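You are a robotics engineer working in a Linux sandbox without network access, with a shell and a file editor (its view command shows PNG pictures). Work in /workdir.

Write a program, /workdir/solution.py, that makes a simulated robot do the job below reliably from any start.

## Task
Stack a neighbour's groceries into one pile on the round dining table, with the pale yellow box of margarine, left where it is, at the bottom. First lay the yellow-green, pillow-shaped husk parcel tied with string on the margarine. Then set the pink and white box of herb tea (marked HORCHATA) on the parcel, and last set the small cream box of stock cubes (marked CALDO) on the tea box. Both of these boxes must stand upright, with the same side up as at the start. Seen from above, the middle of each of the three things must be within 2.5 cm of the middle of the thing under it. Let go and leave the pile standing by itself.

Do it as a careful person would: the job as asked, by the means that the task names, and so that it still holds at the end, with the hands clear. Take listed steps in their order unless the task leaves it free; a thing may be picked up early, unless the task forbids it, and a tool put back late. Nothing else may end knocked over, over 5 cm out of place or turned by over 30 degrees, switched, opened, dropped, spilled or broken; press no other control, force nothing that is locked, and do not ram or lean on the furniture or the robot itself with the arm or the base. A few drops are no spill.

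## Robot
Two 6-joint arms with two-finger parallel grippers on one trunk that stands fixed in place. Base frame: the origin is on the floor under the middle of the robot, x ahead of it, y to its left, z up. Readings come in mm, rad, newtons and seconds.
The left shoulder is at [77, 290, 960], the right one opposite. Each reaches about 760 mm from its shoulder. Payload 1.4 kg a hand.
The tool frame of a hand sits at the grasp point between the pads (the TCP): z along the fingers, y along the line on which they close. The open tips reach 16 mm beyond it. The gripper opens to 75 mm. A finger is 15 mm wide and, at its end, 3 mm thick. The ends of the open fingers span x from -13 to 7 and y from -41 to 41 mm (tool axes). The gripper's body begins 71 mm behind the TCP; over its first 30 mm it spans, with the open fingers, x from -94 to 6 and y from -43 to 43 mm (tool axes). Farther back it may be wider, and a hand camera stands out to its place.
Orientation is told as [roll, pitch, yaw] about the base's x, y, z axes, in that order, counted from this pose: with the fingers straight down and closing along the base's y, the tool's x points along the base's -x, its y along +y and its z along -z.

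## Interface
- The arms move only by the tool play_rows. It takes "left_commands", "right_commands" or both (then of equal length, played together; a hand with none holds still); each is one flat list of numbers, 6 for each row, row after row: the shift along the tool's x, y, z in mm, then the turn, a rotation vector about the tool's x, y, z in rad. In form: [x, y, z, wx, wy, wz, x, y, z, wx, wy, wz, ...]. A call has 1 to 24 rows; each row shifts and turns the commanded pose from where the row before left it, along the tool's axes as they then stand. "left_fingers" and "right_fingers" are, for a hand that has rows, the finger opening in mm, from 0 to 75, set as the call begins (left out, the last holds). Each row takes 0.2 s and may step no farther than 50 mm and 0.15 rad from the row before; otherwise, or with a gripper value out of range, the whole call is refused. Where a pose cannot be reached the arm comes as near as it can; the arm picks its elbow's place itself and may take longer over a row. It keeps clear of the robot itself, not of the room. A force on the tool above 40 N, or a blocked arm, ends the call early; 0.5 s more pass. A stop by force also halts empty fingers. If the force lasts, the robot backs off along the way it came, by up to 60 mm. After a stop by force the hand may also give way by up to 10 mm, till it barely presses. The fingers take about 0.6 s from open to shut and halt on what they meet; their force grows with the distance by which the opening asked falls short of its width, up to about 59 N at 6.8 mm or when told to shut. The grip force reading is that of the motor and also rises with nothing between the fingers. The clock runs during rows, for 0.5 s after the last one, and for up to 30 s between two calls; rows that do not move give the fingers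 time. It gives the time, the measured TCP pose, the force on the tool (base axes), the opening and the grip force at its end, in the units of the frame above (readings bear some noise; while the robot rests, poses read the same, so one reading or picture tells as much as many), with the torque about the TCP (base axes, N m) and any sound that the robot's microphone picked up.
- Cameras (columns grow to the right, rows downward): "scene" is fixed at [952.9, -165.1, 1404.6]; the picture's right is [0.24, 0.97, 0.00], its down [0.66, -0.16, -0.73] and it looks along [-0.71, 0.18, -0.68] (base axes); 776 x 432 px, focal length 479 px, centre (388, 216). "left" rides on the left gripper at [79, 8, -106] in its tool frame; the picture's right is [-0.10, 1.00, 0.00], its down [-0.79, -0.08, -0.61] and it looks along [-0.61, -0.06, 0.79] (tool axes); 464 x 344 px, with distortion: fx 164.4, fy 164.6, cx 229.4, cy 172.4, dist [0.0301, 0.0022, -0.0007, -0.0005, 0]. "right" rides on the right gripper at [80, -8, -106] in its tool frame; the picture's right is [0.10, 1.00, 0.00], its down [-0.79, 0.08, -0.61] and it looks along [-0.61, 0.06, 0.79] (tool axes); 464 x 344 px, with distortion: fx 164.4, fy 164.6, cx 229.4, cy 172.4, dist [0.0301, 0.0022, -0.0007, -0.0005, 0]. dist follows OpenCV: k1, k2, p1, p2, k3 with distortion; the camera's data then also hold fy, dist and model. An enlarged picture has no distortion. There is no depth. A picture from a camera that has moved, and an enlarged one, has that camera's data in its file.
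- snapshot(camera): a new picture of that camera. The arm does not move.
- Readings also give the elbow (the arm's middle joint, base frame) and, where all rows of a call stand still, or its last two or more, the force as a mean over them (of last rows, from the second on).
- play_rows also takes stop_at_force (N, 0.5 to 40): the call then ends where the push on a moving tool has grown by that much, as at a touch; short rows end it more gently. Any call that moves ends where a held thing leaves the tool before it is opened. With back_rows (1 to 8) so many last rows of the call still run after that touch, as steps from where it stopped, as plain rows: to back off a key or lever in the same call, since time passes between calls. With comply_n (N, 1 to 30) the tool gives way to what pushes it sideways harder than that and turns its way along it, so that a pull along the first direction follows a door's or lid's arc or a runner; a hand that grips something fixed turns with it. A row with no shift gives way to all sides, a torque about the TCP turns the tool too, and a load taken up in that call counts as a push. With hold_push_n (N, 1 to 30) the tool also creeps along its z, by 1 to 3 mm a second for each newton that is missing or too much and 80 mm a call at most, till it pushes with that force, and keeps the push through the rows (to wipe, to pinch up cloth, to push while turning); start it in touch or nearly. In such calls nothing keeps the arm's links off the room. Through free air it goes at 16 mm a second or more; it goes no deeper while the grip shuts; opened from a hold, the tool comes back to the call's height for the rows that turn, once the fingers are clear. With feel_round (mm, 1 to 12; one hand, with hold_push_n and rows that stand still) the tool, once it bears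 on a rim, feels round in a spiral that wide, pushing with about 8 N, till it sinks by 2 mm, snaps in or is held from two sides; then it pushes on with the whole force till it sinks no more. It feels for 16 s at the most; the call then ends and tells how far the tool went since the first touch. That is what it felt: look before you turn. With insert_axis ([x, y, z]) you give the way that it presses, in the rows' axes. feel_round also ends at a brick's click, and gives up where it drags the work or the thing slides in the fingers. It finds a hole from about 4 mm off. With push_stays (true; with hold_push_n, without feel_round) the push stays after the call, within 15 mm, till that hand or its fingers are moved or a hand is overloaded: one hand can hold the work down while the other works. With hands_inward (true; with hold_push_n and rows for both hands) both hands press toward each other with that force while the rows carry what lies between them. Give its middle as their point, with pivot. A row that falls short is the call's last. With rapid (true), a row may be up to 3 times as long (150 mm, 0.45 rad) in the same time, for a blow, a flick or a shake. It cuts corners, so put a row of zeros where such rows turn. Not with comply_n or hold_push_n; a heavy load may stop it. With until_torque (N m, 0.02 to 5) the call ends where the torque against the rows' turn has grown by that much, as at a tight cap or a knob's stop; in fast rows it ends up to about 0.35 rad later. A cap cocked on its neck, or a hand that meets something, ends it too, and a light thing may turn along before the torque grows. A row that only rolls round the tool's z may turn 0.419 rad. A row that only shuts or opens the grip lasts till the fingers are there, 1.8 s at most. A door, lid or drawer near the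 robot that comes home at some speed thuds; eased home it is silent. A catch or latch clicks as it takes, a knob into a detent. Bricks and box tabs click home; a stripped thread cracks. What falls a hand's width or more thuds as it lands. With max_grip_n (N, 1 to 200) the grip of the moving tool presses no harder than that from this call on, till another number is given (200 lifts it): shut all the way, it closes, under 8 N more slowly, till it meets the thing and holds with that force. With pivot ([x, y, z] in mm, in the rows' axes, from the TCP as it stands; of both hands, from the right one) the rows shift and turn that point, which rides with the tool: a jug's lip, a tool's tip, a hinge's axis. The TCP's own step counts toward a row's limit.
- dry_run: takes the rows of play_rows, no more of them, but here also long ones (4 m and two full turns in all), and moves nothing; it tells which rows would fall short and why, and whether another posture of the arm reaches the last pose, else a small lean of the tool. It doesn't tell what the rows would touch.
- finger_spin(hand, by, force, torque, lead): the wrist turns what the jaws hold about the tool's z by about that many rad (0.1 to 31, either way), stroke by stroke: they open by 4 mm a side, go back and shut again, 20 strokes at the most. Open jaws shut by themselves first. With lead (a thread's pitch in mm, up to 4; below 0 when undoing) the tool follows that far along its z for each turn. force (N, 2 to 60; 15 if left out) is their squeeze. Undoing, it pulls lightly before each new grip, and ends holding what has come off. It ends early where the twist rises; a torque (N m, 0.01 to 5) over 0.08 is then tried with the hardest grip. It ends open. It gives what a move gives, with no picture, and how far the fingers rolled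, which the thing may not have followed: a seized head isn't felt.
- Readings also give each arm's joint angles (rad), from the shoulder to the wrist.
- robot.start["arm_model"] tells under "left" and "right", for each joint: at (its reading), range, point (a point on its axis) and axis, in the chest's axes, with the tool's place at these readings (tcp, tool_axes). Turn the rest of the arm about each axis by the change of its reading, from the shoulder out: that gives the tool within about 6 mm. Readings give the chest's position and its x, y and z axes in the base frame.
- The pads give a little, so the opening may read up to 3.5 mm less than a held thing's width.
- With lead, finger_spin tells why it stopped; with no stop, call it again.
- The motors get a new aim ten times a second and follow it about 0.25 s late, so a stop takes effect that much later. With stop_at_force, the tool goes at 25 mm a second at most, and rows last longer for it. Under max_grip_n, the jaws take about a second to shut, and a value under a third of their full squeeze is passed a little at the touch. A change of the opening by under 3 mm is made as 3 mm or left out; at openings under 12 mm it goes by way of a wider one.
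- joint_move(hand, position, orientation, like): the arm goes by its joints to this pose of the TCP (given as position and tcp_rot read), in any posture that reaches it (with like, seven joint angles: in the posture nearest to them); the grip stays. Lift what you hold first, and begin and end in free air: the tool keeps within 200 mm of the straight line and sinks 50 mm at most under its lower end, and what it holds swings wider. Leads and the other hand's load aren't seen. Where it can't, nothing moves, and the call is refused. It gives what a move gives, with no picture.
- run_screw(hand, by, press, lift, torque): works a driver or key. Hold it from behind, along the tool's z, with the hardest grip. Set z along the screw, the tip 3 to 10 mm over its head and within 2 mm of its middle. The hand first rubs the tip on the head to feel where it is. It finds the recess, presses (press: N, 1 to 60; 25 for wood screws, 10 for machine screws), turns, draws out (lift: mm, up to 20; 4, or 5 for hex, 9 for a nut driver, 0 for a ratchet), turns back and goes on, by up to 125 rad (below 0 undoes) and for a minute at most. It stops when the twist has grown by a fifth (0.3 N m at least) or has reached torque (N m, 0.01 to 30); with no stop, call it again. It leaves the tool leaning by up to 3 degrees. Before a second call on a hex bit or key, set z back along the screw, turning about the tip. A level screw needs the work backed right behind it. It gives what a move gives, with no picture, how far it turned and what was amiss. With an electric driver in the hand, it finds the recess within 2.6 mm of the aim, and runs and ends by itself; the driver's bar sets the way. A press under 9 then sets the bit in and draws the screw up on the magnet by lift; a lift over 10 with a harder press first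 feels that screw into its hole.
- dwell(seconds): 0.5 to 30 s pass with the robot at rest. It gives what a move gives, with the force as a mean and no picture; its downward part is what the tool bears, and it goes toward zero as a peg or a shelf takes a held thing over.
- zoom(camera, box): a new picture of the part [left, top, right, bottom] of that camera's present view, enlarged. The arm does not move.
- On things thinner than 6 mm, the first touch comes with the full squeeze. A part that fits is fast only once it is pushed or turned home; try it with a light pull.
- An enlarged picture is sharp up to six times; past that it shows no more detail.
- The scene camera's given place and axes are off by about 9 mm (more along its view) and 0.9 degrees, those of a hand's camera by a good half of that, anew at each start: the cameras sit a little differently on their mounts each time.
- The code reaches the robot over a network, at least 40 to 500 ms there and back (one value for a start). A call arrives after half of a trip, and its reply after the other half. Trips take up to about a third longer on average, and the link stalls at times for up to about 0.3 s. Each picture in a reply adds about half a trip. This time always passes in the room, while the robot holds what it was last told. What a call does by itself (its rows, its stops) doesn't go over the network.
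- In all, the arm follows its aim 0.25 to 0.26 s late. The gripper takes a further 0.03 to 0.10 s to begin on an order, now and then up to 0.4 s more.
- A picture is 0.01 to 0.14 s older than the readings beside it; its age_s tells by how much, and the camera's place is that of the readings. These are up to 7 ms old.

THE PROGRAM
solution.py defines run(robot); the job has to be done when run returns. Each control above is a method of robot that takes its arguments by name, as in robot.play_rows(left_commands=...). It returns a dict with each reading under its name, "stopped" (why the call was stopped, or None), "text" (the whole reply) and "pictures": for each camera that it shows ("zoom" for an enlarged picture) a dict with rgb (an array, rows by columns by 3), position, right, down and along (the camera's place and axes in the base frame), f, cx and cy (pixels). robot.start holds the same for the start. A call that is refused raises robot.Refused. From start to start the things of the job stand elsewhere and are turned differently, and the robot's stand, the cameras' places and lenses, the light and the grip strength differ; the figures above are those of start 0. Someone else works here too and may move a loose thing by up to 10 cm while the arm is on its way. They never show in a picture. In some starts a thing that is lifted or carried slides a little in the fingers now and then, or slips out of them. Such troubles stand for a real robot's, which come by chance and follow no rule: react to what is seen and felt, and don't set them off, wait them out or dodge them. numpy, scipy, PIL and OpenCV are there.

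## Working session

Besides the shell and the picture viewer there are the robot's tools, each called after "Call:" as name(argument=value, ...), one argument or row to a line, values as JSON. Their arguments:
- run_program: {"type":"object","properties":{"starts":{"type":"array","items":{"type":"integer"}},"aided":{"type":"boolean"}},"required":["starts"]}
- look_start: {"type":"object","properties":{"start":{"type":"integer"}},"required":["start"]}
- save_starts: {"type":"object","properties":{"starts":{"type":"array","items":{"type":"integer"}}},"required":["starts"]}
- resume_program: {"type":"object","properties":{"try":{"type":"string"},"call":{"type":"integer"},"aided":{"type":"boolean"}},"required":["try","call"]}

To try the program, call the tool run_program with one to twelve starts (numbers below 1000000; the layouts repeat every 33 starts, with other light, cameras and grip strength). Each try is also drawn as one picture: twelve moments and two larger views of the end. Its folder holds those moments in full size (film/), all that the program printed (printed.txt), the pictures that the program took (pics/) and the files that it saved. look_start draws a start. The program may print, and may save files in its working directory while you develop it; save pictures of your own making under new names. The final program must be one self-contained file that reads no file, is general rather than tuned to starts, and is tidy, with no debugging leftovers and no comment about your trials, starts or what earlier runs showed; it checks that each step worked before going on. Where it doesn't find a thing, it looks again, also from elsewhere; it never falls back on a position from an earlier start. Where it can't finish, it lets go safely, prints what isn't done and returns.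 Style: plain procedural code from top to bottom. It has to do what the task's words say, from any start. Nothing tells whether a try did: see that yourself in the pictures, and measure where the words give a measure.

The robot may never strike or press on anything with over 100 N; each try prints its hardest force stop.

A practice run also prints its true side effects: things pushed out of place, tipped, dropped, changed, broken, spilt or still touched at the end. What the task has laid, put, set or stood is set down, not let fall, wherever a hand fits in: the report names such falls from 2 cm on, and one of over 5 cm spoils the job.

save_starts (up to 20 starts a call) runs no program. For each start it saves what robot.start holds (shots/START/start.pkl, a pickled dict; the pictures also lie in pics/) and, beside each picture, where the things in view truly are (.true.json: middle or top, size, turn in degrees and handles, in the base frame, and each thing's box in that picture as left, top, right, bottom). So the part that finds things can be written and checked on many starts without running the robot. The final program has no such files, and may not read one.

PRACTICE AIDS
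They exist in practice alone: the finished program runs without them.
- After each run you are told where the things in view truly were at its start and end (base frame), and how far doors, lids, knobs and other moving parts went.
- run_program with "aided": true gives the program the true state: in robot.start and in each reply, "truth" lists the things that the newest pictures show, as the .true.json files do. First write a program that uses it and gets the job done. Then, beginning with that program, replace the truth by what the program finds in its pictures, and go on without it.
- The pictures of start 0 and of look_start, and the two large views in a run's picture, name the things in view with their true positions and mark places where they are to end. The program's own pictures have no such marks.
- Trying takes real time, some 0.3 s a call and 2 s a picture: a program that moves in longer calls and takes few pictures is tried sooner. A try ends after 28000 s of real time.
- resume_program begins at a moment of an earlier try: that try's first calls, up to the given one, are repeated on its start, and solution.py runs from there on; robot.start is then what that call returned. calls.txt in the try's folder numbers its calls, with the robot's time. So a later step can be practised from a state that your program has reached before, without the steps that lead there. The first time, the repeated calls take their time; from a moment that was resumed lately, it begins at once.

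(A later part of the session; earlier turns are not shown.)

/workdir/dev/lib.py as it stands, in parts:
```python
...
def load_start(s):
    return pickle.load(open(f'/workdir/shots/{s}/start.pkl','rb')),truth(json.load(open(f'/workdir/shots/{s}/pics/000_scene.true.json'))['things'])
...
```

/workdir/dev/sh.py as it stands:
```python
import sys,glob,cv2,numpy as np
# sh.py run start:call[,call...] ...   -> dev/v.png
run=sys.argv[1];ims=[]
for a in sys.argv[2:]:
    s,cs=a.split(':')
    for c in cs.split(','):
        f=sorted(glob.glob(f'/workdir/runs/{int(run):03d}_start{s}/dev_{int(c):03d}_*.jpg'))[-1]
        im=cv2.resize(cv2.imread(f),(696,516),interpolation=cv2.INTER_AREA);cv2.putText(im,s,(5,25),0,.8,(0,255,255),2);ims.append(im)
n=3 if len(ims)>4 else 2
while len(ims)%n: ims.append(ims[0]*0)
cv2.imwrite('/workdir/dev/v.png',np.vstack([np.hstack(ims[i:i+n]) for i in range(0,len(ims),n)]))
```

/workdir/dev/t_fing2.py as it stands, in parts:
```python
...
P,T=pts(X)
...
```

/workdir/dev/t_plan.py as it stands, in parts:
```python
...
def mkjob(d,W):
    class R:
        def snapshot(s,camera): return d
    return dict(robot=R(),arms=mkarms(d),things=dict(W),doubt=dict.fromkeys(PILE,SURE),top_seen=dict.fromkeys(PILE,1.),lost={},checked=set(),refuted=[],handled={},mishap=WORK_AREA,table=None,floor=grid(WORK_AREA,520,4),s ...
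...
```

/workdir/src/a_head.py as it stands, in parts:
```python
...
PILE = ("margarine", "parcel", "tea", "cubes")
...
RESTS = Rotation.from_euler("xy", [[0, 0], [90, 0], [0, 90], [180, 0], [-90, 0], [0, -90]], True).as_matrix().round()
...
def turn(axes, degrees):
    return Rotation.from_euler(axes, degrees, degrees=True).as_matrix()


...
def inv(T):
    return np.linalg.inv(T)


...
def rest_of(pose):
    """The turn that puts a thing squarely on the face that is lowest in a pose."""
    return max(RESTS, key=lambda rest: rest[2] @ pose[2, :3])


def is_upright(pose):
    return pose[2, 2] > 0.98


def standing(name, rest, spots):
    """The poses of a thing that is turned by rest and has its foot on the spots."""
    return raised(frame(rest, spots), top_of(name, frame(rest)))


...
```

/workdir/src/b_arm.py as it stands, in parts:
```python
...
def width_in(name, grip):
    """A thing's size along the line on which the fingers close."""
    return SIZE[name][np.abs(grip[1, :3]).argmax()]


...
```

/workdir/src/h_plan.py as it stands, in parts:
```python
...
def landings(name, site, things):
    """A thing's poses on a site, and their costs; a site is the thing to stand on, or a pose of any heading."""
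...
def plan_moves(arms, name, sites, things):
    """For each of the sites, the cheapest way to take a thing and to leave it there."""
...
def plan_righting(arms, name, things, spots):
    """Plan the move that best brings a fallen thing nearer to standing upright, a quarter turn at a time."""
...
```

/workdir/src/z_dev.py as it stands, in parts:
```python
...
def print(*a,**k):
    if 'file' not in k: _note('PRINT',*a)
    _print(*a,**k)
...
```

```bash
cd /workdir; grep -E "PICK|picked|SET|PRINT|FORCED|spots|SCENE" runs/019_start49/dev.txt | cut -c1-260 | head -90; cat dev/lib.py | head -70
```

```text
[2] SCENE p[ 522.8 -226.3  774. ]45~1.5 m[448.  -23.3 782.5]77~1.5 c[351.5 106.  785. ]135~1.5/0.73 1.0s
[4] SCENE p[ 522.9 -226.4  774. ]45~1.5 m[448.  -23.3 782.5]77~1.5 c[351.4 106.1 785. ]135~1.5/1.34 t[269.8 179.9 795. ]135~1.5/0.72 1.1s
[7] SCENE p[ 522.9 -226.4  774. ]45~1.5 m[448.1 -23.3 782.5]77~1.5 c[351.4 106.1 785. ]135~1.5/1.96 t[269.8 179.9 795. ]135~1.5/1.29 0.9s
[8] spots [320.  -8.] [560. -53.] [575.   7.] [395. 232.] [620. -38.] [605. -98.] [365. 292.] [665.   7.] [665. -83.] [ 650. -143.] 3.7s
[8] === PICK parcel right to margarine cost0.0 tilt25 w55 [-4.3  0.   6.6] 75.0 yaw77 LEAN0
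[24] picked parcel right to margarine cost0.0 tilt25 w55 [-4.3  0.   6.6] 75.0 yaw77 LEAN0
[24] === SET parcel margarine
[43] SCENE m[448.  -23.2 782.5]77~1.5 c[351.5 106.2 785. ]135~1.5/2.56 t[269.9 180.  795. ]135~1.5/1.88 p[450.6 -23.7 819. ]77~1.5 0.9s
[44] spots [320.  -8.] [560. -53.] [ 470. -173.] [575.   7.] [ 545. -113.] [395. 232.] [ 530. -173.] [620. -38.] [605. -98.] [ 590. -158.] 0.2s
[44] === PICK tea left to parcel cost0.4 tilt20 w60 [ 3.9 -0.  10. ] 75.0 yaw117 LEAN0
[60] picked tea left to parcel cost0.2 tilt20 w60 [ 3.9 -0.  10. ] 75.0 yaw107 LEAN0
[60] === SET tea parcel
[81] SCENE m[448.3 -22.8 782.5]77~1.5 c[351.7 106.7 785. ]135~1.5/3.11 p[450.7 -23.2 819. ]77~1.5 t[449.9 -19.1 868. ]96~1.5/2.73 0.6s
[82] spots [320.  -8.] [560. -53.] [ 470. -173.] [575.   7.] [ 545. -113.] [260. 202.] [ 530. -173.] [350. 247.] [620. -38.] [605. -98.] 0.1s
[82] === PICK cubes left to tea cost0.2 tilt25 w30 [ 4.3 -0.   1.6] 58.0 yaw106 LEAN0
[100] picked cubes left to tea cost0.2 tilt30 w30 [ 4.7 -0.   1.2] 58.0 yaw97 LEAN0
[100] === SET cubes tea
[101] FORCED DROP at [375.8, -28.8, 997.4]
[103] PRINT the cubes slipped out of the fingers
[109] SCENE m[449.  -22.4 782.5]78~1.5 p[451.1 -22.7 819. ]78~1.5 t[450.2 -18.5 868. ]97~1.5/3.11 1.0s
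[112] SCENE m[449.1 -22.2 782.5]78~1.5 p[451.1 -22.6 819. ]78~1.5 t[450.2 -18.4 868. ]97~1.5/3.48 c[394.6   1.2 775. ]75Y+~1.5/0.00 0.5s
[113] spots [290.  37.] [305.  97.] [320. 157.] [260. 142.] [560. -53.] [ 470. -173.] [575.   7.] [ 530. -143.] [335. 217.] [275. 202.] 0.1s
[113] === PICK cubes right to [ 470. -173.  775.]Y+ cost34.9 tilt45 w70 [  0.    2.8 -20.7] 75.0 yaw90 LEAN0
[132] picked cubes right to [ 470. -173.  775.]Y+ cost36.0 tilt45 w70 [  0.    2.8 -20.7] 75.0 yaw90 LEAN0
[132] === SET cubes [ 470. -173.  775.]Y+
[149] SCENE m[449.1 -22.  782.5]78~1.5 p[451.1 -22.2 819. ]78~1.5 t[450.2 -18.1 868. ]97~1.5/3.88 c[ 470.2 -172.7  775. ]80Y+~1.5/1.57 0.8s
[150] spots [335.   7.] [335.  67.] [275.  67.] [320. 127.] [260. 127.] [320. 187.] [560. -53.] [575.   7.] [260. 187.] [365. 247.] 0.2s
[150] === PICK cubes right to [560. -53. 795.]X- cost0.8 tilt-50 w50 [-5.4  3.3 -0. ] 75.0 yaw0 LEAN0
[168] picked cubes right to [560. -53. 795.]X- cost1.1 tilt-50 w50 [-5.4  3.3 -0. ] 75.0 yaw0 LEAN0
[168] === SET cubes [560. -53. 795.]X-
[192] SCENE m[448.9 -21.9 782.5]78~1.5 p[450.9 -22.2 819. ]78~1.5 t[449.9 -18.  868. ]97~1.5/4.28 c[565.6 -65.7 795. ]0X-~1.5/2.44 1.1s
[193] spots [335.   7.] [335.  67.] [275.  67.] [320. 127.] [260. 127.] [320. 187.] [ 470. -173.] [260. 187.] [ 530. -173.] [365. 247.] 0.2s
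[193] === PICK cubes right to [ 470. -173.  795.]X- cost4.1 tilt55 w50 [-8.8 10.6  0. ] 70.0 yaw0 LEAN0
[212] picked cubes right to [ 470. -173.  795.]X- cost2.8 tilt55 w50 [-8.8  6.1  0. ] 70.0 yaw0 LEAN0
[212] === SET cubes [ 470. -173.  795.]X-
[228] SCENE m[449.  -22.  782.5]78~1.5 p[451.  -22.2 819. ]78~1.5 t[450.  -18.1 868. ]97~1.5/4.69 c[ 472.1 -171.3  795. ]0X-~1.5/3.37 1.1s
[229] spots [335.   7.] [335.  67.] [275.  67.] [320. 127.] [260. 127.] [320. 187.] [560. -53.] [575.   7.] [260. 187.] [ 560. -113.] 0.2s
[229] === PICK cubes right to [ 560. -113.  795.]X- cost0.1 tilt30 w50 [-11.2   4.7   0. ] 75.0 yaw0 LEAN0
[249] picked cubes right to [ 560. -113.  795.]X- cost0.2 tilt30 w50 [-11.2   4.7   0. ] 75.0 yaw0 LEAN0
[249] === SET cubes [ 560. -113.  795.]X-
[269] SCENE m[449.1 -22.2 782.5]78~1.5 p[451.1 -22.3 819. ]78~1.5 t[450.1 -18.3 868. ]97~1.5/5.10 c[ 563.1 -109.8  795. ]0X-~1.5/4.20 0.5s
[270] spots [335.   7.] [335.  67.] [275.  67.] [320. 127.] [260. 127.] [320. 187.] [ 470. -173.] [260. 187.] [365. 247.] [305. 247.] 0.1s
[270] === PICK cubes right to [ 470. -173.  795.]X- cost0.0 tilt30 w50 [-11.2   4.7   0. ] 75.0 yaw0 LEAN0
[289] picked cubes right to [ 470. -173.  795.]X- cost0.0 tilt30 w50 [-11.2   4.7   0. ] 75.0 yaw0 LEAN0
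[289] === SET cubes [ 470. -173.  795.]X-
[305] SCENE m[449.2 -21.9 782.5]78~1.5 p[451.2 -22.1 819. ]78~1.5 t[450.1 -18.1 868. ]97~1.5/5.51 c[ 472.5 -173.8  795. ]0X-~1.5/5.03 0.9s
[306] spots [335.   7.] [335.  67.] [275.  67.] [320. 127.] [260. 127.] [320. 187.] [560. -68.] [575.   7.] [260. 187.] [ 575. -128.] 0.2s
[306] === PICK cubes right to [ 575. -128.  795.]X- cost0.0 tilt30 w50 [-11.2   4.7   0. ] 75.0 yaw0 LEAN0
[323] picked cubes right to [ 575. -128.  795.]X- cost0.0 tilt30 w50 [-11.2   4.7   0. ] 75.0 yaw0 LEAN0
[323] === SET cubes [ 575. -128.  795.]X-
[342] SCENE m[449.3 -21.9 782.5]78~1.5 p[451.2 -22.1 819. ]78~1.5 t[450.2 -18.1 868. ]97~1.5/5.91 c[ 581.5 -128.8  795. ]0X-~1.5/5.77 0.7s
[343] spots [335.   7.] [335.  67.] [275.  67.] [320. 127.] [260. 127.] [320. 187.] [ 470. -173.] [575.   7.] [260. 187.] [365. 247.] 0.1s
[343] === PICK cubes right to [ 470. -173.  795.]X- cost0.0 tilt30 w50 [-11.2   4.7   0. ] 75.0 yaw0 LEAN0
[362] picked cubes right to [ 470. -173.  795.]X- cost0.0 tilt30 w50 [-11.2   4.7   0. ] 75.0 yaw0 LEAN0
[362] === SET cubes [ 470. -173.  795.]X-
[377] SCENE m[449.5 -22.  782.5]78~1.5 p[451.4 -22.2 819. ]78~1.5 t[450.4 -18.2 868. ]97~1.5/6.32 c[ 473.  -171.9  795. ]0X-~1.5/6.47 0.7s
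[378] spots [335.   7.] [335.  67.] [275.  67.] [320. 127.] [260. 127.] [320. 187.] [560. -68.] [575.   7.] [260. 187.] [ 575. -128.] 0.1s
[378] === PICK cubes right to [ 575. -128.  795.]X- cost0.0 tilt30 w50 [-11.2   4.7   0. ] 75.0 yaw0 LEAN0
[395] picked cubes right to [ 575. -128.  795.]X- cost0.0 tilt30 w50 [-11.2   4.7   0. ] 75.0 yaw0 LEAN0
[395] === SET cubes [ 575. -128.  795.]X-
[411] SCENE m[449.5 -22.  782.5]78~1.5 p[451.4 -22.2 819. ]78~1.5 t[450.4 -18.3 868. ]97~1.5/6.73 c[ 578.8 -128.7  795. ]0X-~1.5/7.25 0.9s
[412] spots [335.   7.] [335.  67.] [275.  67.] [320. 127.] [260. 127.] [320. 187.] [ 470. -173.] [575.   7.] [260. 187.] [365. 247.] 0.1s
[412] === PICK cubes right to [ 470. -173.  795.]X- cost0.0 tilt30 w50 [-11.2   4.7   0. ] 75.0 yaw0 LEAN0
[432] picked cubes right to [ 470. -173.  795.]X- cost0.0 tilt30 w50 [-11.2   4.7   0. ] 75.0 yaw0 LEAN0
[432] === SET cubes [ 470. -173.  795.]X-
[446] SCENE m[449.6 -22.1 782.5]78~1.5 p[451.6 -22.3 819. ]78~1.5 t[450.5 -18.3 868. ]97~1.5/7.13 c[ 470.1 -174.3  795. ]0X-~1.5/7.90 0.7s
[447] spots [335.   7.] [335.  67.] [275.  67.] [320. 127.] [260. 127.] [320. 187.] [560. -68.] [575.   7.] [260. 187.] [ 560. -128.] 0.1s
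[447] === PICK cubes right to [ 560. -128.  795.]X- cost0.0 tilt25 w50 [-11.6   4.3   0. ] 75.0 yaw0 LEAN0
[466] picked cubes right to [ 560. -128.  795.]X- cost0.0 tilt25 w50 [-11.6   4.3   0. ] 75.0 yaw0 LEAN0
[466] === SET cubes [ 560. -128.  795.]X-
[481] SCENE m[449.8 -22.2 782.5]78~1.5 p[451.7 -22.5 819. ]78~1.5 t[450.6 -18.4 868. ]97~1.5/7.54 c[ 561.4 -127.1  795. ]0X-~1.5/8.79 0.8s
[482] spots [335.   7.] [335.  67.] [275.  67.] [320. 127.] [260. 127.] [320. 187.] [575.   7.] [260. 187.] [365. 247.] [305. 247.] 0.1s
[482] === PICK cubes right to [335.   7. 795.]X- cost2.8 tilt35 w50 [-10.8   9.6   0. ] 75.0 yaw0 LEAN0
[501] picked cubes right to [335.   7. 795.]X- cost3.6 tilt35 w50 [-10.8   9.6   0. ] 75.0 yaw0 LEAN0
[501] === SET cubes [335.   7. 795.]X-
[516] SCENE m[450.  -22.1 782.5]78~1.5 p[452.  -22.4 819. ]78~1.5 t[450.8 -18.3 868. ]97~1.5/7.94 c[336.5   9.  795. ]0X-~1.5/9.75 0.5s
[516] PRINT Not done: setting the cubes on the tea.
import glob,pickle,json,os,sys,time
_g=globals()
for _f in sorted(glob.glob('/workdir/src/[a-y]_*.py')): exec(compile(open(_f).read(),_f,'exec'),_g)
np.set_printoptions(precision=1,suppress=True,linewidth=200)
NAMES={'humita in its husk':'parcel','box of margarine':'margarine','box of herb tea':'tea','box of stock cubes':'cubes'}
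def truth(L): return {NAMES[t['name']]:frame(turn('z',t['yaw']+90*(NAMES[t['name']]=='parcel')),[*t['centre'][:2],sum(t['foot_top_z'])/2]) for t in L if t['name'] in NAMES}
def load_start(s):
    return pickle.load(open(f'/workdir/shots/{s}/start.pkl','rb')),truth(json.load(open(f'/workdir/shots/{s}/pics/000_scene.true.json'))['things'])
STARTS=sorted(int(x) for x in os.listdir('/workdir/shots'))
DS=[0,2,3,4,9,12,14,22,23,25,27,28]
def load_log(s): return pickle.load(open(f'/workdir/runs/005_start{s}/log.pkl','rb'))
def pic(r): return list(r['pictures'].values())[0]
def canvas(view,k=2): return cv2.resize((255*(view['rgb'][:,:,::-1]/255)**.7).astype(np.uint8),None,fx=k,fy=k,interpolation=cv2.INTER_CUBIC)
def dots(im,view,P,col,k=2):
    for u in pixels(view,place(inv(view['pose']),P)):
        if abs(u).max()<3000: cv2.circle(im,tuple(int(v) for v in ((u+.5)*k-.5)*4),4,col,-1,cv2.LINE_AA,2)
def sheet(ims,n,f='/workdir/dev/v.png'):
    ims=list(ims)
    while len(ims)%n: ims.append(ims[0]*0)
    cv2.imwrite(f,np.vstack([np.hstack(ims[i:i+n]) for i in range(0,len(ims),n)]))
def yaw_of(T): return np.degrees(np.arctan2(T[1,0],T[0,0]))
```

```bash
cd /workdir/dev; cat t_right.py; grep -E "truth" ../runs/019_start49/dev.txt | awk 'NR%12==0' | cut -c1-220 | tail -22; sed -n '/^\[193\]/,/^\[232\]/p' ../runs/019_start49/dev.txt | cut -c1-220 | grep -v "follow\|rows" | head -60
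```

```text
from lib import *
import multiprocessing as mp
from t_plan import mkjob
def rs(T): return ['up','y+','x-','dn','y-','x+'][int(np.argmax([r[2]@T[2,:3] for r in RESTS]))]
def pl(p,T):
    a=T@p['hold'];b=p['goal']@p['hold'];tl=lambda a:np.degrees(np.arccos(-a[2,2]))*np.sign(-a[2,0])
    return f"{p['arm']['hand'][0]} w{width_in(p['name'],inv(p['hold'])):.0f} t{tl(a):.0f}>{tl(b):.0f} {rs(p['goal'])} c{p['cost']:.0f}".ljust(26)
def one(k):
    rng=np.random.default_rng(k);s=STARTS[k%32];d,W=load_start(s);job=mkjob(d,W);name=BOXES[k%2];th=job['things']
    job['spots']=free_spots(job)
    for n,b in list(zip(PILE[1:],PILE))[:PILE.index(name)-1]: th[n]=landings(n,b,th)[0][0]
    src=th.pop(name)[:3,3];m=th['margarine'][:3,3]
    while 1:
        p=src+(m-src)*rng.uniform(0,1)+rng.normal(size=3)*40;p[2]=TABLE_Z
        T=standing(name,turn('z',rng.uniform(0,360))@RESTS[rng.choice([1,4,1,4,1,4,2,5,3])],p)
        if clearance(T,load_balls(name,np.eye(4)),th)>3: break
    th[name]=T;o=f'{s:2d} {name:5s} {rs(T)} gap{clearance(T,load_balls(name,np.eye(4)),{a:b for a,b in th.items() if a!=name}):.0f} '.ljust(22);t=time.time()
    for i in range(4):
        if is_upright(th[name]): break
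        job['spots']=[p for p in job['spots'] if min(box_distance(p,th[n],SIZE[n]) for n in th if n!=name)>85]
        p=plan_righting(job['arms'].values(),name,th,job['spots']);o+='| '+pl(p,th[name]);th[name]=p['goal']
        if p['cost']>HOPELESS: o+='HOPELESS';break
    return o+'%.0fs'%(time.time()-t)
if __name__=='__main__':
    for o in mp.Pool(2).imap(one,range(int(sys.argv[1]),int(sys.argv[2]))): print(o,flush=True)
[29]    truth p[462.0, -11.0]z844.0y-12.0t0 m[462.0, -13.0]z760.0y-103.0t0 t[285.0, 189.0]z760.0y-45.0t0 c[366.0, 116.0]z760.0y-45.0t0
[69]    truth p[465.0, -13.0]z805.0y-13.0t0 m[462.0, -13.0]z760.0y-103.0t0 t[462.0, -9.0]z851.0y-84.0t0 c[366.0, 116.0]z760.0y-45.0t0
[112]    truth p[465.0, -13.0]z805.0y-12.0t0 m[463.0, -13.0]z760.0y-102.0t0 t[464.0, -10.0]z833.0y-83.0t0 c[409.0, 10.0]z760.0y-105.0t90
[153]    truth p[465.0, -13.0]z805.0y-12.0t0 m[463.0, -13.0]z760.0y-102.0t0 t[464.0, -10.0]z833.0y-83.0t0 c[484.0, -163.0]z760.0y-100.0t90
[201]    truth p[465.0, -13.0]z805.0y-12.0t0 m[463.0, -13.0]z760.0y-102.0t0 t[464.0, -10.0]z833.0y-83.0t0 c[579.0, -56.0]z760.0y-7.0t90
[249]    truth p[465.0, -13.0]z805.0y-12.0t0 m[463.0, -13.0]z760.0y-102.0t0 t[464.0, -10.0]z833.0y-83.0t0 c[483.0, -162.0]z786.0y18.0t90
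[295]    truth p[465.0, -13.0]z805.0y-12.0t0 m[463.0, -13.0]z760.0y-102.0t0 t[464.0, -10.0]z833.0y-83.0t0 c[483.0, -165.0]z775.0y-111.0t90
[340]    truth p[465.0, -13.0]z805.0y-12.0t0 m[463.0, -13.0]z760.0y-102.0t0 t[464.0, -10.0]z833.0y-83.0t0 c[594.0, -119.0]z760.0y-22.0t90
[378]    truth p[465.0, -13.0]z805.0y-12.0t0 m[463.0, -13.0]z760.0y-102.0t0 t[464.0, -10.0]z833.0y-83.0t0 c[486.0, -162.0]z760.0y-63.0t90
[419]    truth p[465.0, -13.0]z805.0y-12.0t0 m[463.0, -13.0]z760.0y-102.0t0 t[464.0, -10.0]z833.0y-83.0t0 c[592.0, -119.0]z760.0y132.0t90
[466]    truth p[465.0, -13.0]z805.0y-12.0t0 m[463.0, -13.0]z760.0y-102.0t0 t[464.0, -10.0]z833.0y-83.0t0 c[482.0, -164.0]z788.0y6.0t90
[506]    truth p[465.0, -13.0]z805.0y-12.0t0 m[463.0, -13.0]z760.0y-102.0t0 t[464.0, -10.0]z833.0y-83.0t0 c[350.0, 15.0]z777.0y156.0t91
[193]    truth p[465.0, -13.0]z805.0y-12.0t0 m[463.0, -13.0]z760.0y-102.0t0 t[464.0, -10.0]z833.0y-83.0t0 c[579.0, -56.0]z760.0y-7.0t90
[193] spots [335.   7.] [335.  67.] [275.  67.] [320. 127.] [260. 127.] [320. 187.] [ 470. -173.] [260. 187.] [ 530. -173.] [365. 247.] 0.2s
[193] === PICK cubes right to [ 470. -173.  795.]X- cost4.1 tilt55 w50 [-8.8 10.6  0. ] 70.0 yaw0 LEAN0
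[193] route n21 room 160..39..40 margin 9 top 1000 endlift 0 0.3s
[197]    truth p[465.0, -13.0]z805.0y-12.0t0 m[463.0, -13.0]z760.0y-102.0t0 t[464.0, -10.0]z833.0y-83.0t0 c[579.0, -56.0]z760.0y-7.0t90
[197] FIX r 14 chg [-0.3 -2.3  1.6] [-1.9  0.3  0.3] shift [-14.2 -12.6  -0.8] [-1.5  1.2 -0.9] m0.77 p0.46 t0.74 c0.70 2.1s
[198] route n5 room 45..43..80 margin 8 top 893 endlift 0 0.0s
[201]    truth p[465.0, -13.0]z805.0y-12.0t0 m[463.0, -13.0]z760.0y-102.0t0 t[464.0, -10.0]z833.0y-83.0t0 c[579.0, -56.0]z760.0y-7.0t90
[201] FIX r 4 chg [-0.1 -0.8  0.8] [ 0.1 -0.2  0. ] shift [-14.3 -13.3   0. ] [-1.4  1.  -0.9] m0.69 p0.66 t0.76 c0.70 0.8s
[206]    truth p[465.0, -13.0]z805.0y-12.0t0 m[463.0, -13.0]z760.0y-102.0t0 t[464.0, -10.0]z833.0y-83.0t0 c[579.0, -56.0]z760.0y-7.0t90
[206] FIX r 2 chg [ 0.6 -0.9 -1.2] [-0.1 -0.3 -0.1] shift [-13.7 -14.2  -1.2] [-1.5  0.7 -1. ] m0.65 t0.76 c0.61 0.4s
[212]    truth p[465.0, -13.0]z805.0y-12.0t0 m[463.0, -13.0]z760.0y-102.0t0 t[464.0, -10.0]z833.0y-83.0t0 c[575.0, -57.0]z784.0y23.0t89
[212] LOAD cubes chg [-0.1  0.3 -0.4 -0.1 -0.9  0.2] 0.67 at [562.2 -66.4 820.8] foot785.2 tilt3.0
[212] picked cubes right to [ 470. -173.  795.]X- cost2.8 tilt55 w50 [-8.8  6.1  0. ] 70.0 yaw0 LEAN0
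[212] === SET cubes [ 470. -173.  795.]X-
[212] landing cost 0.3 yaw 0
[212] route n14 room 25..25..50 margin 23 top 918 endlift 0 0.2s
[215]    truth p[465.0, -13.0]z805.0y-12.0t0 m[463.0, -13.0]z760.0y-102.0t0 t[464.0, -10.0]z833.0y-83.0t0 c[482.0, -163.0]z802.0y-44.0t89
[215] LOAD cubes chg [-0.3 -0.3 -0.3  0.2 -0.8 -0.2] 0.75 at [ 470.7 -174.   837.5] foot802.2 tilt3.1
[215] FIX r 4 chg [-3.   0.8  1.6] [0.9 0.5 0.1] shift [-16.6 -13.4   0.4] [-0.7  1.2 -0.9] m0.60 p0.50 t0.70 0.3s
[218]    truth p[465.0, -13.0]z805.0y-12.0t0 m[463.0, -13.0]z760.0y-102.0t0 t[464.0, -10.0]z833.0y-83.0t0 c[485.0, -163.0]z775.0y13.0t89
[218] LOAD cubes chg [-0.1 -0.   0.   0.1 -0.4 -0.1] 0.79 at [ 471.6 -172.6  812.3] foot777.2 tilt2.9
[218] FIX r 2 chg [ 0.  -0.4 -0.7] [ 0.2  0.1 -0. ] shift [-16.6 -13.8  -0.3] [-0.5  1.3 -0.9] m0.53 p0.41 t0.73 0.4s
[221]    truth p[465.0, -13.0]z805.0y-12.0t0 m[463.0, -13.0]z760.0y-102.0t0 t[464.0, -10.0]z833.0y-83.0t0 c[483.0, -162.0]z762.0y22.0t90
[221] LOAD cubes chg [ 0.3  0.1 -0.1  0.  -0.3 -0. ] 0.83 at [ 469.4 -172.9  798.6] foot763.5 tilt2.9
[221] FIX r 2 chg [-0.   0.1 -0.6] [0.2 0.  0. ] shift [-16.7 -13.8  -0.9] [-0.3  1.3 -0.9] m0.57 p0.58 t0.67 0.4s
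[226]    truth p[465.0, -13.0]z805.0y-12.0t0 m[463.0, -13.0]z760.0y-102.0t0 t[464.0, -10.0]z833.0y-83.0t0 c[486.0, -162.0]z760.0y111.0t90
[226] FIX r 4 chg [-1.   1.4  0.8] [0.3 0.1 0.3] shift [-17.6 -12.4  -0.1] [-0.   1.4 -0.6] m0.68 p0.53 t0.60 c0.75 0.4s
[226] things m[449.2 -21.7 782.5]78~1.5 p[450.9 -22.4 819. ]77~1.5 t[449.7 -18.3 868. ]97~1.5/4.28 c[ 472.7 -173.3  795. ]0X-~2.5/3.06
[226] route n18 room 52..52..161 margin 52 top 1000 endlift 0 0.4s
[228]    truth p[465.0, -13.0]z805.0y-12.0t0 m[463.0, -13.0]z760.0y-102.0t0 t[464.0, -10.0]z833.0y-83.0t0 c[486.0, -162.0]z760.0y111.0t90
[228] SCENE m[449.  -22.  782.5]78~1.5 p[451.  -22.2 819. ]78~1.5 t[450.  -18.1 868. ]97~1.5/4.69 c[ 472.1 -171.3  795. ]0X-~1.5/3.37 1.1s
[229]    truth p[465.0, -13.0]z805.0y-12.0t0 m[463.0, -13.0]z760.0y-102.0t0 t[464.0, -10.0]z833.0y-83.0t0 c[486.0, -162.0]z760.0y111.0t90
[229] spots [335.   7.] [335.  67.] [275.  67.] [320. 127.] [260. 127.] [320. 187.] [560. -53.] [575.   7.] [260. 187.] [ 560. -113.] 0.2s
[229] === PICK cubes right to [ 560. -113.  795.]X- cost0.1 tilt30 w50 [-11.2   4.7   0. ] 75.0 yaw0 LEAN0
[229] route n19 room 161..54..54 margin 52 top 1000 endlift 0 0.3s
[231]    truth p[465.0, -13.0]z805.0y-12.0t0 m[463.0, -13.0]z760.0y-102.0t0 t[464.0, -10.0]z833.0y-83.0t0 c[486.0, -162.0]z760.0y111.0t90
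[231] FIX r 14 chg [ 2.2  0.4 -0.3] [-0.4 -0.  -0.7] shift [-15.5 -12.   -0.4] [-0.4  1.4 -1.3] m0.71 p0.46 t0.80 c0.89 1.5s
[231] route n3 room 60..51..51 margin 152 top 915 endlift 0 0.1s
```

```bash
cd /workdir/dev; export OMP_NUM_THREADS=1; cat t_plan.py | head -30; cat > t_r49.py <<'E'
from lib import *
from t_plan import mkjob
d,W=load_start(16);job=mkjob(d,W);th=job['things']
for n,b in list(zip(PILE[1:],PILE))[:2]: th[n]=landings(n,b,th)[0][0]
def rs(T): return ['up','y+','x-','dn','y-','x+'][int(np.argmax([r[2]@T[2,:3] for r in RESTS]))]
spots=[np.array([*p,760.]) for p in [(335,7),(335,67),(275,67),(320,127),(260,127),(320,187),(560,-53),(575,7),(260,187),(560,-113)]]
for yaw in range(0,360,45):
    th['cubes']=standing('cubes',turn('z',yaw)@RESTS[2],[472,-171,760])
    rests=[rest for rest in RESTS if rest[2] @ rest_of(th['cubes'])[2] > -0.5]
    o=f'{yaw} '
    for r in rests:
        P=plan_moves(job['arms'].values(),'cubes',[standing('cubes',r,s) for s in spots],th)
        p=min(P,key=lambda p:p['cost']);o+=f"{rs(p['goal'])} {p['cost']:.0f} w{width_in('cubes',inv(p['hold'])):.0f}| "
    print(o,flush=True)
E
python t_r49.py
```

```text
from lib import *
import multiprocessing as mp
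def mkarms(d):
    A={h:arm_geometry(d,h) for h in HANDS}
    for h,a in A.items(): a.update(hand=h,holds=None,failed=[],twist=np.eye(3),shift=np.zeros(3),read=read_pose(d,h),opening=75.)
    return A
def pl(p): return f"{p['name'][:3]}{'' if isinstance(p['site'],str) else p['site'][:2,3].round()} {p['arm']['hand'][0]} c{p['cost']:.1f} t{np.degrees(np.arccos(-p['hold'][2,2]))*np.sign(-p['hold'][2,0]):.0f} {(p['hold']@[-2,0,6,1])[[0,2]].round()} o{p['opening']:.0f}".ljust(36)
def mkjob(d,W):
    class R:
        def snapshot(s,camera): return d
    return dict(robot=R(),arms=mkarms(d),things=dict(W),doubt=dict.fromkeys(PILE,SURE),top_seen=dict.fromkeys(PILE,1.),lost={},checked=set(),refuted=[],handled={},mishap=WORK_AREA,table=None,floor=grid(WORK_AREA,520,4),scene=make_view(d['pictures']['scene']),scene_error=np.eye(4),scene_set=True)
def one(s):
    d,W=load_start(s);job=mkjob(d,W);o=f'{s:2d} ';t=time.time();job['spots']=free_spots(job)
    v=scene_view(job);im=canvas(v,1);c,R=find_table(v,W,covered_by(v,both_arms(job)));dots(im,v,c+R*turn('z',np.arange(0,360,2.)[:,None])[:,:,0],(0,0,255),1)
    for p in job['spots']: dots(im,v,p+30*turn('z',np.arange(0,360,10.)[:,None])[:,:,0],(0,255,255),1)
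    o+=f"n{len(job['spots'])} "
    for i in range(6):
        if not left_to_do(job): break
        try: p=next_move(job)
        except Setback as e: o+=str(e);break
        im0=d['pictures']['scene']['rgb']=np.array(d['pictures']['scene']['rgb']);im0[covered_by(v,[solid(p['name'],job['things'][p['name']])])]=30
        job['things'][p['name']]=p['goal'];job['handled'][p['name']]=p['site'] if isinstance(p['site'],str) else None;o+='| '+pl(p)
        if left_to_do(job): job['spots']=free_spots(job)
    cv2.putText(im,str(s),(5,25),0,.8,(0,255,255),2)
    return o+'%.0fs'%(time.time()-t),cv2.resize(im,None,fx=.5,fy=.5,interpolation=cv2.INTER_AREA)
if __name__=='__main__':
    ims=[]
    for o,im in mp.Pool(2).imap(one,[int(x) for x in sys.argv[1:]] or STARTS): print(o,flush=True);ims.append(im)
    sheet(ims,4)
0 up 290 w50| y+ 291 w30| x- 0 w50| dn 1 w30| y- 1 w50| 
45 up 291 w50| y+ 33 w50| x- 0 w30| dn 1 w30| y- 127 w50| 
90 up 290 w50| y+ 1 w50| x- 0 w50| dn 1 w30| y- 291 w30| 
135 up 21 w30| y+ 1 w50| x- 0 w50| dn 75 w30| y- 291 w30| 
180 up 1 w30| y+ 1 w50| x- 0 w50| dn 291 w50| y- 291 w30| 
225 up 1 w30| y+ 127 w50| x- 0 w30| dn 291 w50| y- 33 w50| 
270 up 1 w30| y+ 291 w30| x- 0 w50| dn 290 w50| y- 1 w50| 
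315 up 75 w30| y+ 291 w30| x- 0 w50| dn 21 w30| y- 1 w50| 
```

```bash
cd /workdir/dev; export OMP_NUM_THREADS=1; cat >> t_r49.py <<'E'
E
cat > t_r49b.py <<'E'
from lib import *
from t_plan import mkjob
d,W=load_start(16);job=mkjob(d,W);th=job['things']
for n,b in list(zip(PILE[1:],PILE))[:2]: th[n]=landings(n,b,th)[0][0]
def rs(T): return ['up','y+','x-','dn','y-','x+'][int(np.argmax([r[2]@T[2,:3] for r in RESTS]))]
S=[np.array([*p,760.]) for p in [(335,7),(335,67),(275,67),(320,127),(260,127),(320,187),(560,-53),(575,7),(260,187),(560,-113),(470,-173)]]
th['cubes']=standing('cubes',turn('z',0)@RESTS[2],[472,-171,760])
for i in range(4):
    spots=[s for s in S if np.linalg.norm(s[:2]-th['cubes'][:2,3])>100]
    p=plan_righting(job['arms'].values(),'cubes',th,spots)
    print(rs(p['goal']),p['cost'],p['goal'][:3,3],'top dir',p['goal'][:3,2].round(2),p['arm']['hand'],flush=True)
    th['cubes']=p['goal']
    if is_upright(p['goal']): break
E
python t_r49b.py; cd ..; python dev/sh.py 019 49:228,269,305,342
```

```text
x- 0.0 [335.   7. 795.] top dir [-0.6 -0.8  0. ] right
up 0.8100000000000002 [560. -53. 785.] top dir [0. 0. 1.] right
```

View /workdir/dev/v.png

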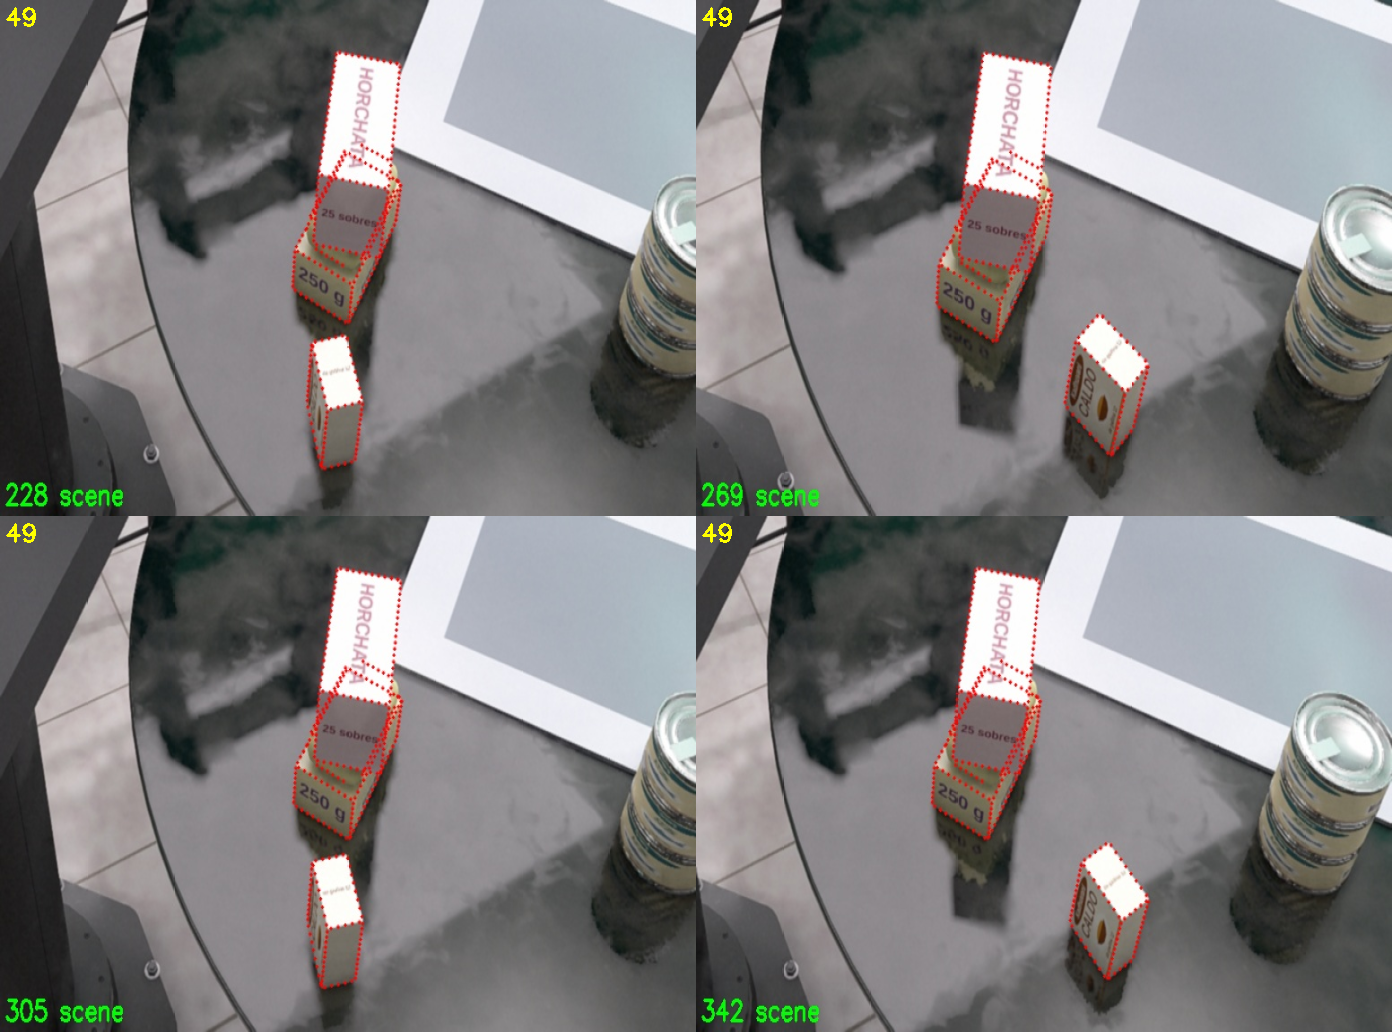

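```bash
cd /workdir; for s in 91 95; do echo == $s; grep -nE "PRINT|PICK|picked" runs/019_start$s/dev.txt | cut -c1-200; done; grep -B26 -A3 "PRINT the fingers missed" runs/019_start91/dev.txt | cut -c1-230;  grep -B14 -A3 "PRINT the fingers missed" runs/019_start95/dev.txt | cut -c1-230
```

```text
== 91
24:[10] === PICK parcel right to margarine cost9.5 tilt45 w55 [-35.7   0.    4.8] 75.0 yaw74 LEAN9
55:[34] picked parcel right to margarine cost3.5 tilt45 w55 [-20.7   0.    4.8] 75.0 yaw84 LEAN9
84:[48] PRINT the right arm was stopped: stopped in row 5 (right hand): the held thing left the tool; the commanded pose is now the measured one
143:[75] === PICK parcel right to margarine cost2.7 tilt45 w55 [-20.7   0.    4.8] 75.0 yaw84 LEAN9
171:[96] picked parcel right to margarine cost2.7 tilt45 w55 [-20.7   0.    4.8] 75.0 yaw84 LEAN9
177:[97] PRINT the parcel slipped out of the fingers
191:[105] === PICK parcel right to margarine cost2.7 tilt45 w55 [-20.7   0.    4.8] 75.0 yaw84 LEAN9
218:[125] picked parcel right to margarine cost1.6 tilt45 w55 [-5.7  0.   4.8] 75.0 yaw84 LEAN9
224:[126] PRINT the parcel slipped out of the fingers
238:[134] === PICK parcel right to margarine cost0.8 tilt45 w55 [-5.7  0.   4.8] 75.0 yaw74 LEAN9
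266:[155] picked parcel right to margarine cost0.7 tilt45 w55 [-5.7  0.   4.8] 75.0 yaw84 LEAN9
303:[174] === PICK cubes right to [461. -44. 785.] cost0.3 tilt15 w30 [-3.5  0.   2.3] 58.0 yaw0 LEAN18
329:[195] picked cubes right to [461. -44. 785.] cost0.3 tilt15 w30 [ 3.5 -0.   2.3] 58.0 yaw110 LEAN18
361:[212] === PICK tea right to parcel cost6.6 tilt45 w60 [-5.7  0.  15.8] 75.0 yaw73 LEAN18
385:[231] PRINT the fingers missed the tea
396:[239] === PICK tea left to parcel cost8.5 tilt45 w60 [ 5.7 -0.  15.8] 75.0 yaw143 LEAN18
419:[255] picked tea left to parcel cost11.2 tilt45 w60 [23.7 -0.  15.8] 75.0 yaw143 LEAN18
425:[256] PRINT the tea slipped out of the fingers
439:[264] === PICK tea left to parcel cost12.0 tilt45 w60 [23.7 -0.  15.8] 75.0 yaw143 LEAN18
465:[283] picked tea left to parcel cost11.3 tilt45 w60 [23.7 -0.  15.8] 75.0 yaw143 LEAN18
507:[306] === PICK cubes right to tea cost1.0 tilt45 w30 [-5.7  0.  -0.2] 58.0 yaw4 LEAN18
535:[328] picked cubes right to tea cost1.0 tilt45 w30 [-5.7  0.  -0.2] 58.0 yaw4 LEAN18
574:[350] PRINT The pile stands.
== 95
16:[6] === PICK parcel right to margarine cost0.0 tilt30 w55 [-4.7  0.   6.2] 75.0 yaw29 LEAN9
29:[13] PRINT the hand's camera does not find the parcel where expected
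43:[21] === PICK parcel left to margarine cost0.0 tilt30 w55 [-4.7  0.   6.2] 75.0 yaw29 LEAN9
68:[40] picked parcel left to margarine cost0.0 tilt30 w55 [-4.7  0.   6.2] 75.0 yaw29 LEAN9
74:[41] PRINT the left arm was stopped: stopped in row 7 (left hand): the held thing left the tool; the commanded pose is now the measured one
76:[42] PRINT the parcel slipped out of the fingers
90:[51] === PICK parcel right to margarine cost0.0 tilt30 w55 [-4.7  0.   6.2] 75.0 yaw29 LEAN9
114:[68] PRINT the right arm was stopped: stopped in row 6 (right hand): the held thing left the tool; the commanded pose is now the measured one
159:[87] === PICK parcel left to margarine cost0.0 tilt30 w55 [-4.7  0.   6.2] 75.0 yaw29 LEAN9
185:[107] picked parcel left to margarine cost0.0 tilt30 w55 [-4.7  0.   6.2] 75.0 yaw29 LEAN9
224:[127] === PICK tea left to parcel cost6.1 tilt15 w60 [ 3.5 -0.  18.3] 75.0 yaw-151 LEAN18
245:[141] picked tea left to parcel cost6.1 tilt15 w60 [ 3.5 -0.  18.3] 75.0 yaw-151 LEAN18
251:[142] PRINT the tea slipped out of the fingers
265:[150] === PICK tea left to parcel cost6.1 tilt15 w60 [ 3.5 -0.  18.3] 75.0 yaw-151 LEAN18
286:[165] PRINT the fingers missed the tea
296:[171] === PICK tea left to parcel cost6.1 tilt15 w60 [ 3.5 -0.  18.3] 75.0 yaw-151 LEAN18
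318:[186] picked tea left to parcel cost6.5 tilt15 w60 [ 3.5 -0.  26.3] 75.0 yaw-151 LEAN18
356:[205] === PICK cubes right to tea cost0.2 tilt30 w30 [-4.7  0.   1.2] 58.0 yaw29 LEAN18
381:[224] picked cubes right to tea cost0.2 tilt30 w30 [-4.7  0.   1.2] 58.0 yaw29 LEAN18
419:[245] PRINT The pile stands.
[212]    truth p[589.0, -64.0]z805.0y-18.0t0 m[590.0, -68.0]z760.0y-77.0t0 t[370.0, 197.0]z760.0y-45.0t0 c[466.0, -57.0]z760.0y-71.0t0
[212] spots [716. -59.] [461. 346.] [731.   1.] [ 701. -149.] [371. 391.] [ 716. -209.] [ 761. -104.] [776. -44.] [431. 406.] [791.  16.] 0.1s
[212] === PICK tea right to parcel cost6.6 tilt45 w60 [-5.7  0.  15.8] 75.0 yaw73 LEAN18
[212] route n30 room 160..52..52 margin 32 top 1002 endlift 0 0.6s
[214] follow r d [154.2 640.5 -95.7] err [-1.5 -0.2  8.6] [ 0.4 -0.4 -0.3] z915.0 F [-5.9, -4.8, -0.3] w55.3 m47
[215] follow r d [ 1.5  0.2 -8.6] err [-0.5  0.5 -0.6] [-0.1 -0.1  0.4] z905.8 F [-5.5, -4.4, -0.2] w55.3 m45
[216]    truth p[589.0, -64.0]z805.0y-18.0t0 m[590.0, -68.0]z760.0y-77.0t0 t[370.0, 197.0]z760.0y-45.0t0 c[466.0, -57.0]z760.0y-71.0t0
[216] FIX r 14 chg [  0.7   2.2 -10.2] [ 0.6 -1.6 -1.7] shift [ -3.4   9.5 -16.4] [-6.1 -2.6  1.5] t0.93 1.4s
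[217]    rows right {'right_fingers': 75.0} w 74.9 F 0.0 
[217] route n3 room 38..38..48 margin 40 top 895 endlift 0 0.0s
[218] follow r d [ 20.  -40.2  -5.4] err [-0.8  1.  -0.1] [-0.2 -0.2  0.3] z889.6 F [-6.6, -3.0, -1.2] w74.9 m39
[219] follow r d [ -9.9  18.5 -20. ] err [ 2.  -0.1  5.2] [ 0.6 -0.1  0.2] z874.8 F [1.1, 1.5, 1.0] w74.9 m44
[220] follow r d [-2.   0.1 -5.2] err [-0.7 -0.6 -4.2] [-0.   0.5 -0.4] z865.4 F [-7.3, -6.3, 0.5] w74.9 m47
[221] follow r d [0.7 0.6 4.2] err [-0.4  0.2  0.4] [-0.2  0.2  0. ] z870.0 F [-5.3, -3.3, -0.3] w74.9 m44
[222]    truth p[589.0, -64.0]z805.0y-18.0t0 m[590.0, -68.0]z760.0y-77.0t0 t[370.0, 197.0]z760.0y-45.0t0 c[466.0, -57.0]z760.0y-71.0t0
[222] FIX r 4 chg [-0.1 -1.3  0.9] [0.1 0.1 0.1] shift [ -3.5   8.2 -15.5] [-6.  -2.5  1.6] t0.90 0.2s
[223] follow r d [-3.   4.  -3.9] err [-0.5 -0.5 -0.8] [0.3 0.1 0.3] z865.4 F [3.0, 1.6, 0.5] w74.9 m47
[224] follow r d [-11.7  22.7 -22.2] err [0.1 0.4 6.3] [ 0.4 -0.5  0.1] z849.5 F [1.3, -0.4, 0.8] w74.9 m50
[225] follow r d [-13.5  24.2 -31.8] err [-1.4 -1.4 -1.7] [-0.4  0.2  0.1] z816.0 F [-2.8, -4.0, 1.8] w74.9 m50
[226] follow r d [-1.1  6.  -3. ] err [-0.9 -0.1 -2.7] [-0.3  0.5 -0.3] z810.3 F [-5.1, -5.0, 0.7] w74.9 m49
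[227]    truth p[589.0, -64.0]z805.0y-18.0t0 m[590.0, -68.0]z760.0y-77.0t0 t[370.0, 198.0]z760.0y-45.0t0 c[466.0, -57.0]z760.0y-71.0t0
[227] FIX r 2 chg [ 0.8 -1.5 -2.6] [ 0.  -0.2  0. ] shift [ -2.7   6.7 -18.1] [-6.  -2.7  1.6] t0.82 0.2s
[228] follow r d [-3.   3.8  4.4] err [ 0.1 -0.6 -2.4] [-0.1  0.1 -0.1] z808.6 F [2.2, 1.0, 0.3] w74.9 m48
[229] follow r d [-0.1  0.6  2.4] err [-0.2 -0.7 -2.3] [-0.1  0.1 -0.1] z808.7 F [-1.5, -1.5, 0.5] w74.9 m48
[230]    rows right {'right_fingers': 0.0, 'max_grip_n': 9.0} w 68.9 F 7.1 
[231]    rows right {} w 68.9 F 7.4 
[231] PRINT the fingers missed the tea
[232]    rows right {} w 68.9 F 7.4 
[233]    rows right {'right_fingers': 75.0} w 74.9 F 0.1 
[234] follow r d [ 33.9 -62.   63.7] err [ -4.5  -0.7 -13.3] [-1.5  0.3 -0.3] z861.0 F [-0.4, 0.5, -1.3] w74.9 m46
[154] follow l d [  1.6  14.3 -24.5] err [-2.  -1.1  1.1] [ 0.1 -0.2 -0.5] z898.3 F [0.5, -1.1, 1.2] w74.4 m89
[155] follow l d [  0.9 -10.6 -28.7] err [ 2.1  1.8 -0.1] [-0.5 -0.3 -0.1] z869.5 F [-0.3, 1.0, 1.4] w74.4 m111
[156]    truth p[339.0, 94.0]z805.0y-62.0t0 m[339.0, 94.0]z760.0y29.0t0 t[262.0, 187.0]z760.0y-47.0t0 c[464.0, 45.0]z760.0y-45.0t0
[156] FIX l 4 chg [0.2 0.7 0.3] [-0.   0.1 -0.1] shift [-16.2   1.4   0.3] [ 0.5 -0.3 -1.2] m0.75 c0.74 p0.73 t0.86 0.3s
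[157] follow l d [-3.5 -3.2 -4.7] err [-2.8 -0.  -0.5] [-0.3  0.4  0.1] z864.5 F [0.5, 0.6, -0.1] w74.4 m110
[158] follow l d [2.8 0.  0.5] err [-2.2 -0.8 -1.1] [-0.2  0.2  0.1] z863.9 F [-1.7, 1.3, 0.1] w74.4 m110
[159] follow l d [2.2 0.8 1.1] err [-0.9  0.1 -1.3] [0.  0.2 0.1] z863.7 F [-3.0, 0.3, -0.8] w74.4 m110
[160] follow l d [  0.1  -9.  -19.4] err [ 4.8 -0.9  3.3] [-0.2 -0.6 -0.1] z847.6 F [0.1, 1.0, 1.7] w74.4 m106
[161] follow l d [ -5.8  -8.4 -25.1] err [-0.   1.1  0.9] [ 0.2 -0.1 -0.1] z823.4 F [0.8, 1.2, 1.4] w74.4 m84
[162] follow l d [-0.3 -3.8 -7.3] err [ 0.2 -0.3 -0.7] [ 0.2  0.  -0.1] z815.4 F [0.1, 0.3, 2.0] w74.4 m73
[163]    truth p[339.0, 94.0]z805.0y-62.0t0 m[339.0, 94.0]z760.0y29.0t0 t[262.0, 187.0]z760.0y-47.0t0 c[464.0, 45.0]z760.0y-45.0t0
[163] FIX l 2 chg [ 0.3  0.5 -0.4] [ 0. -0. -0.] shift [-15.9   1.9  -0.1] [ 0.5 -0.3 -1.2] t0.88 0.3s
[164]    rows left {'left_fingers': 0.0, 'max_grip_n': 9.0} w 68.5 F 5.4 
[165]    rows left {} w 68.5 F 5.2 
[165] PRINT the fingers missed the tea
[166]    rows left {} w 68.5 F 5.9 
[167]    rows left {'left_fingers': 75.0} w 75.0 F 0.0 
[168] follow l d [ 3.6 37.3 87.3] err [-3.4  0.4 -6.5] [0.8 1.1 0.1] z894.9 F [0.0, -0.8, -2.7] w75.0 m89
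```

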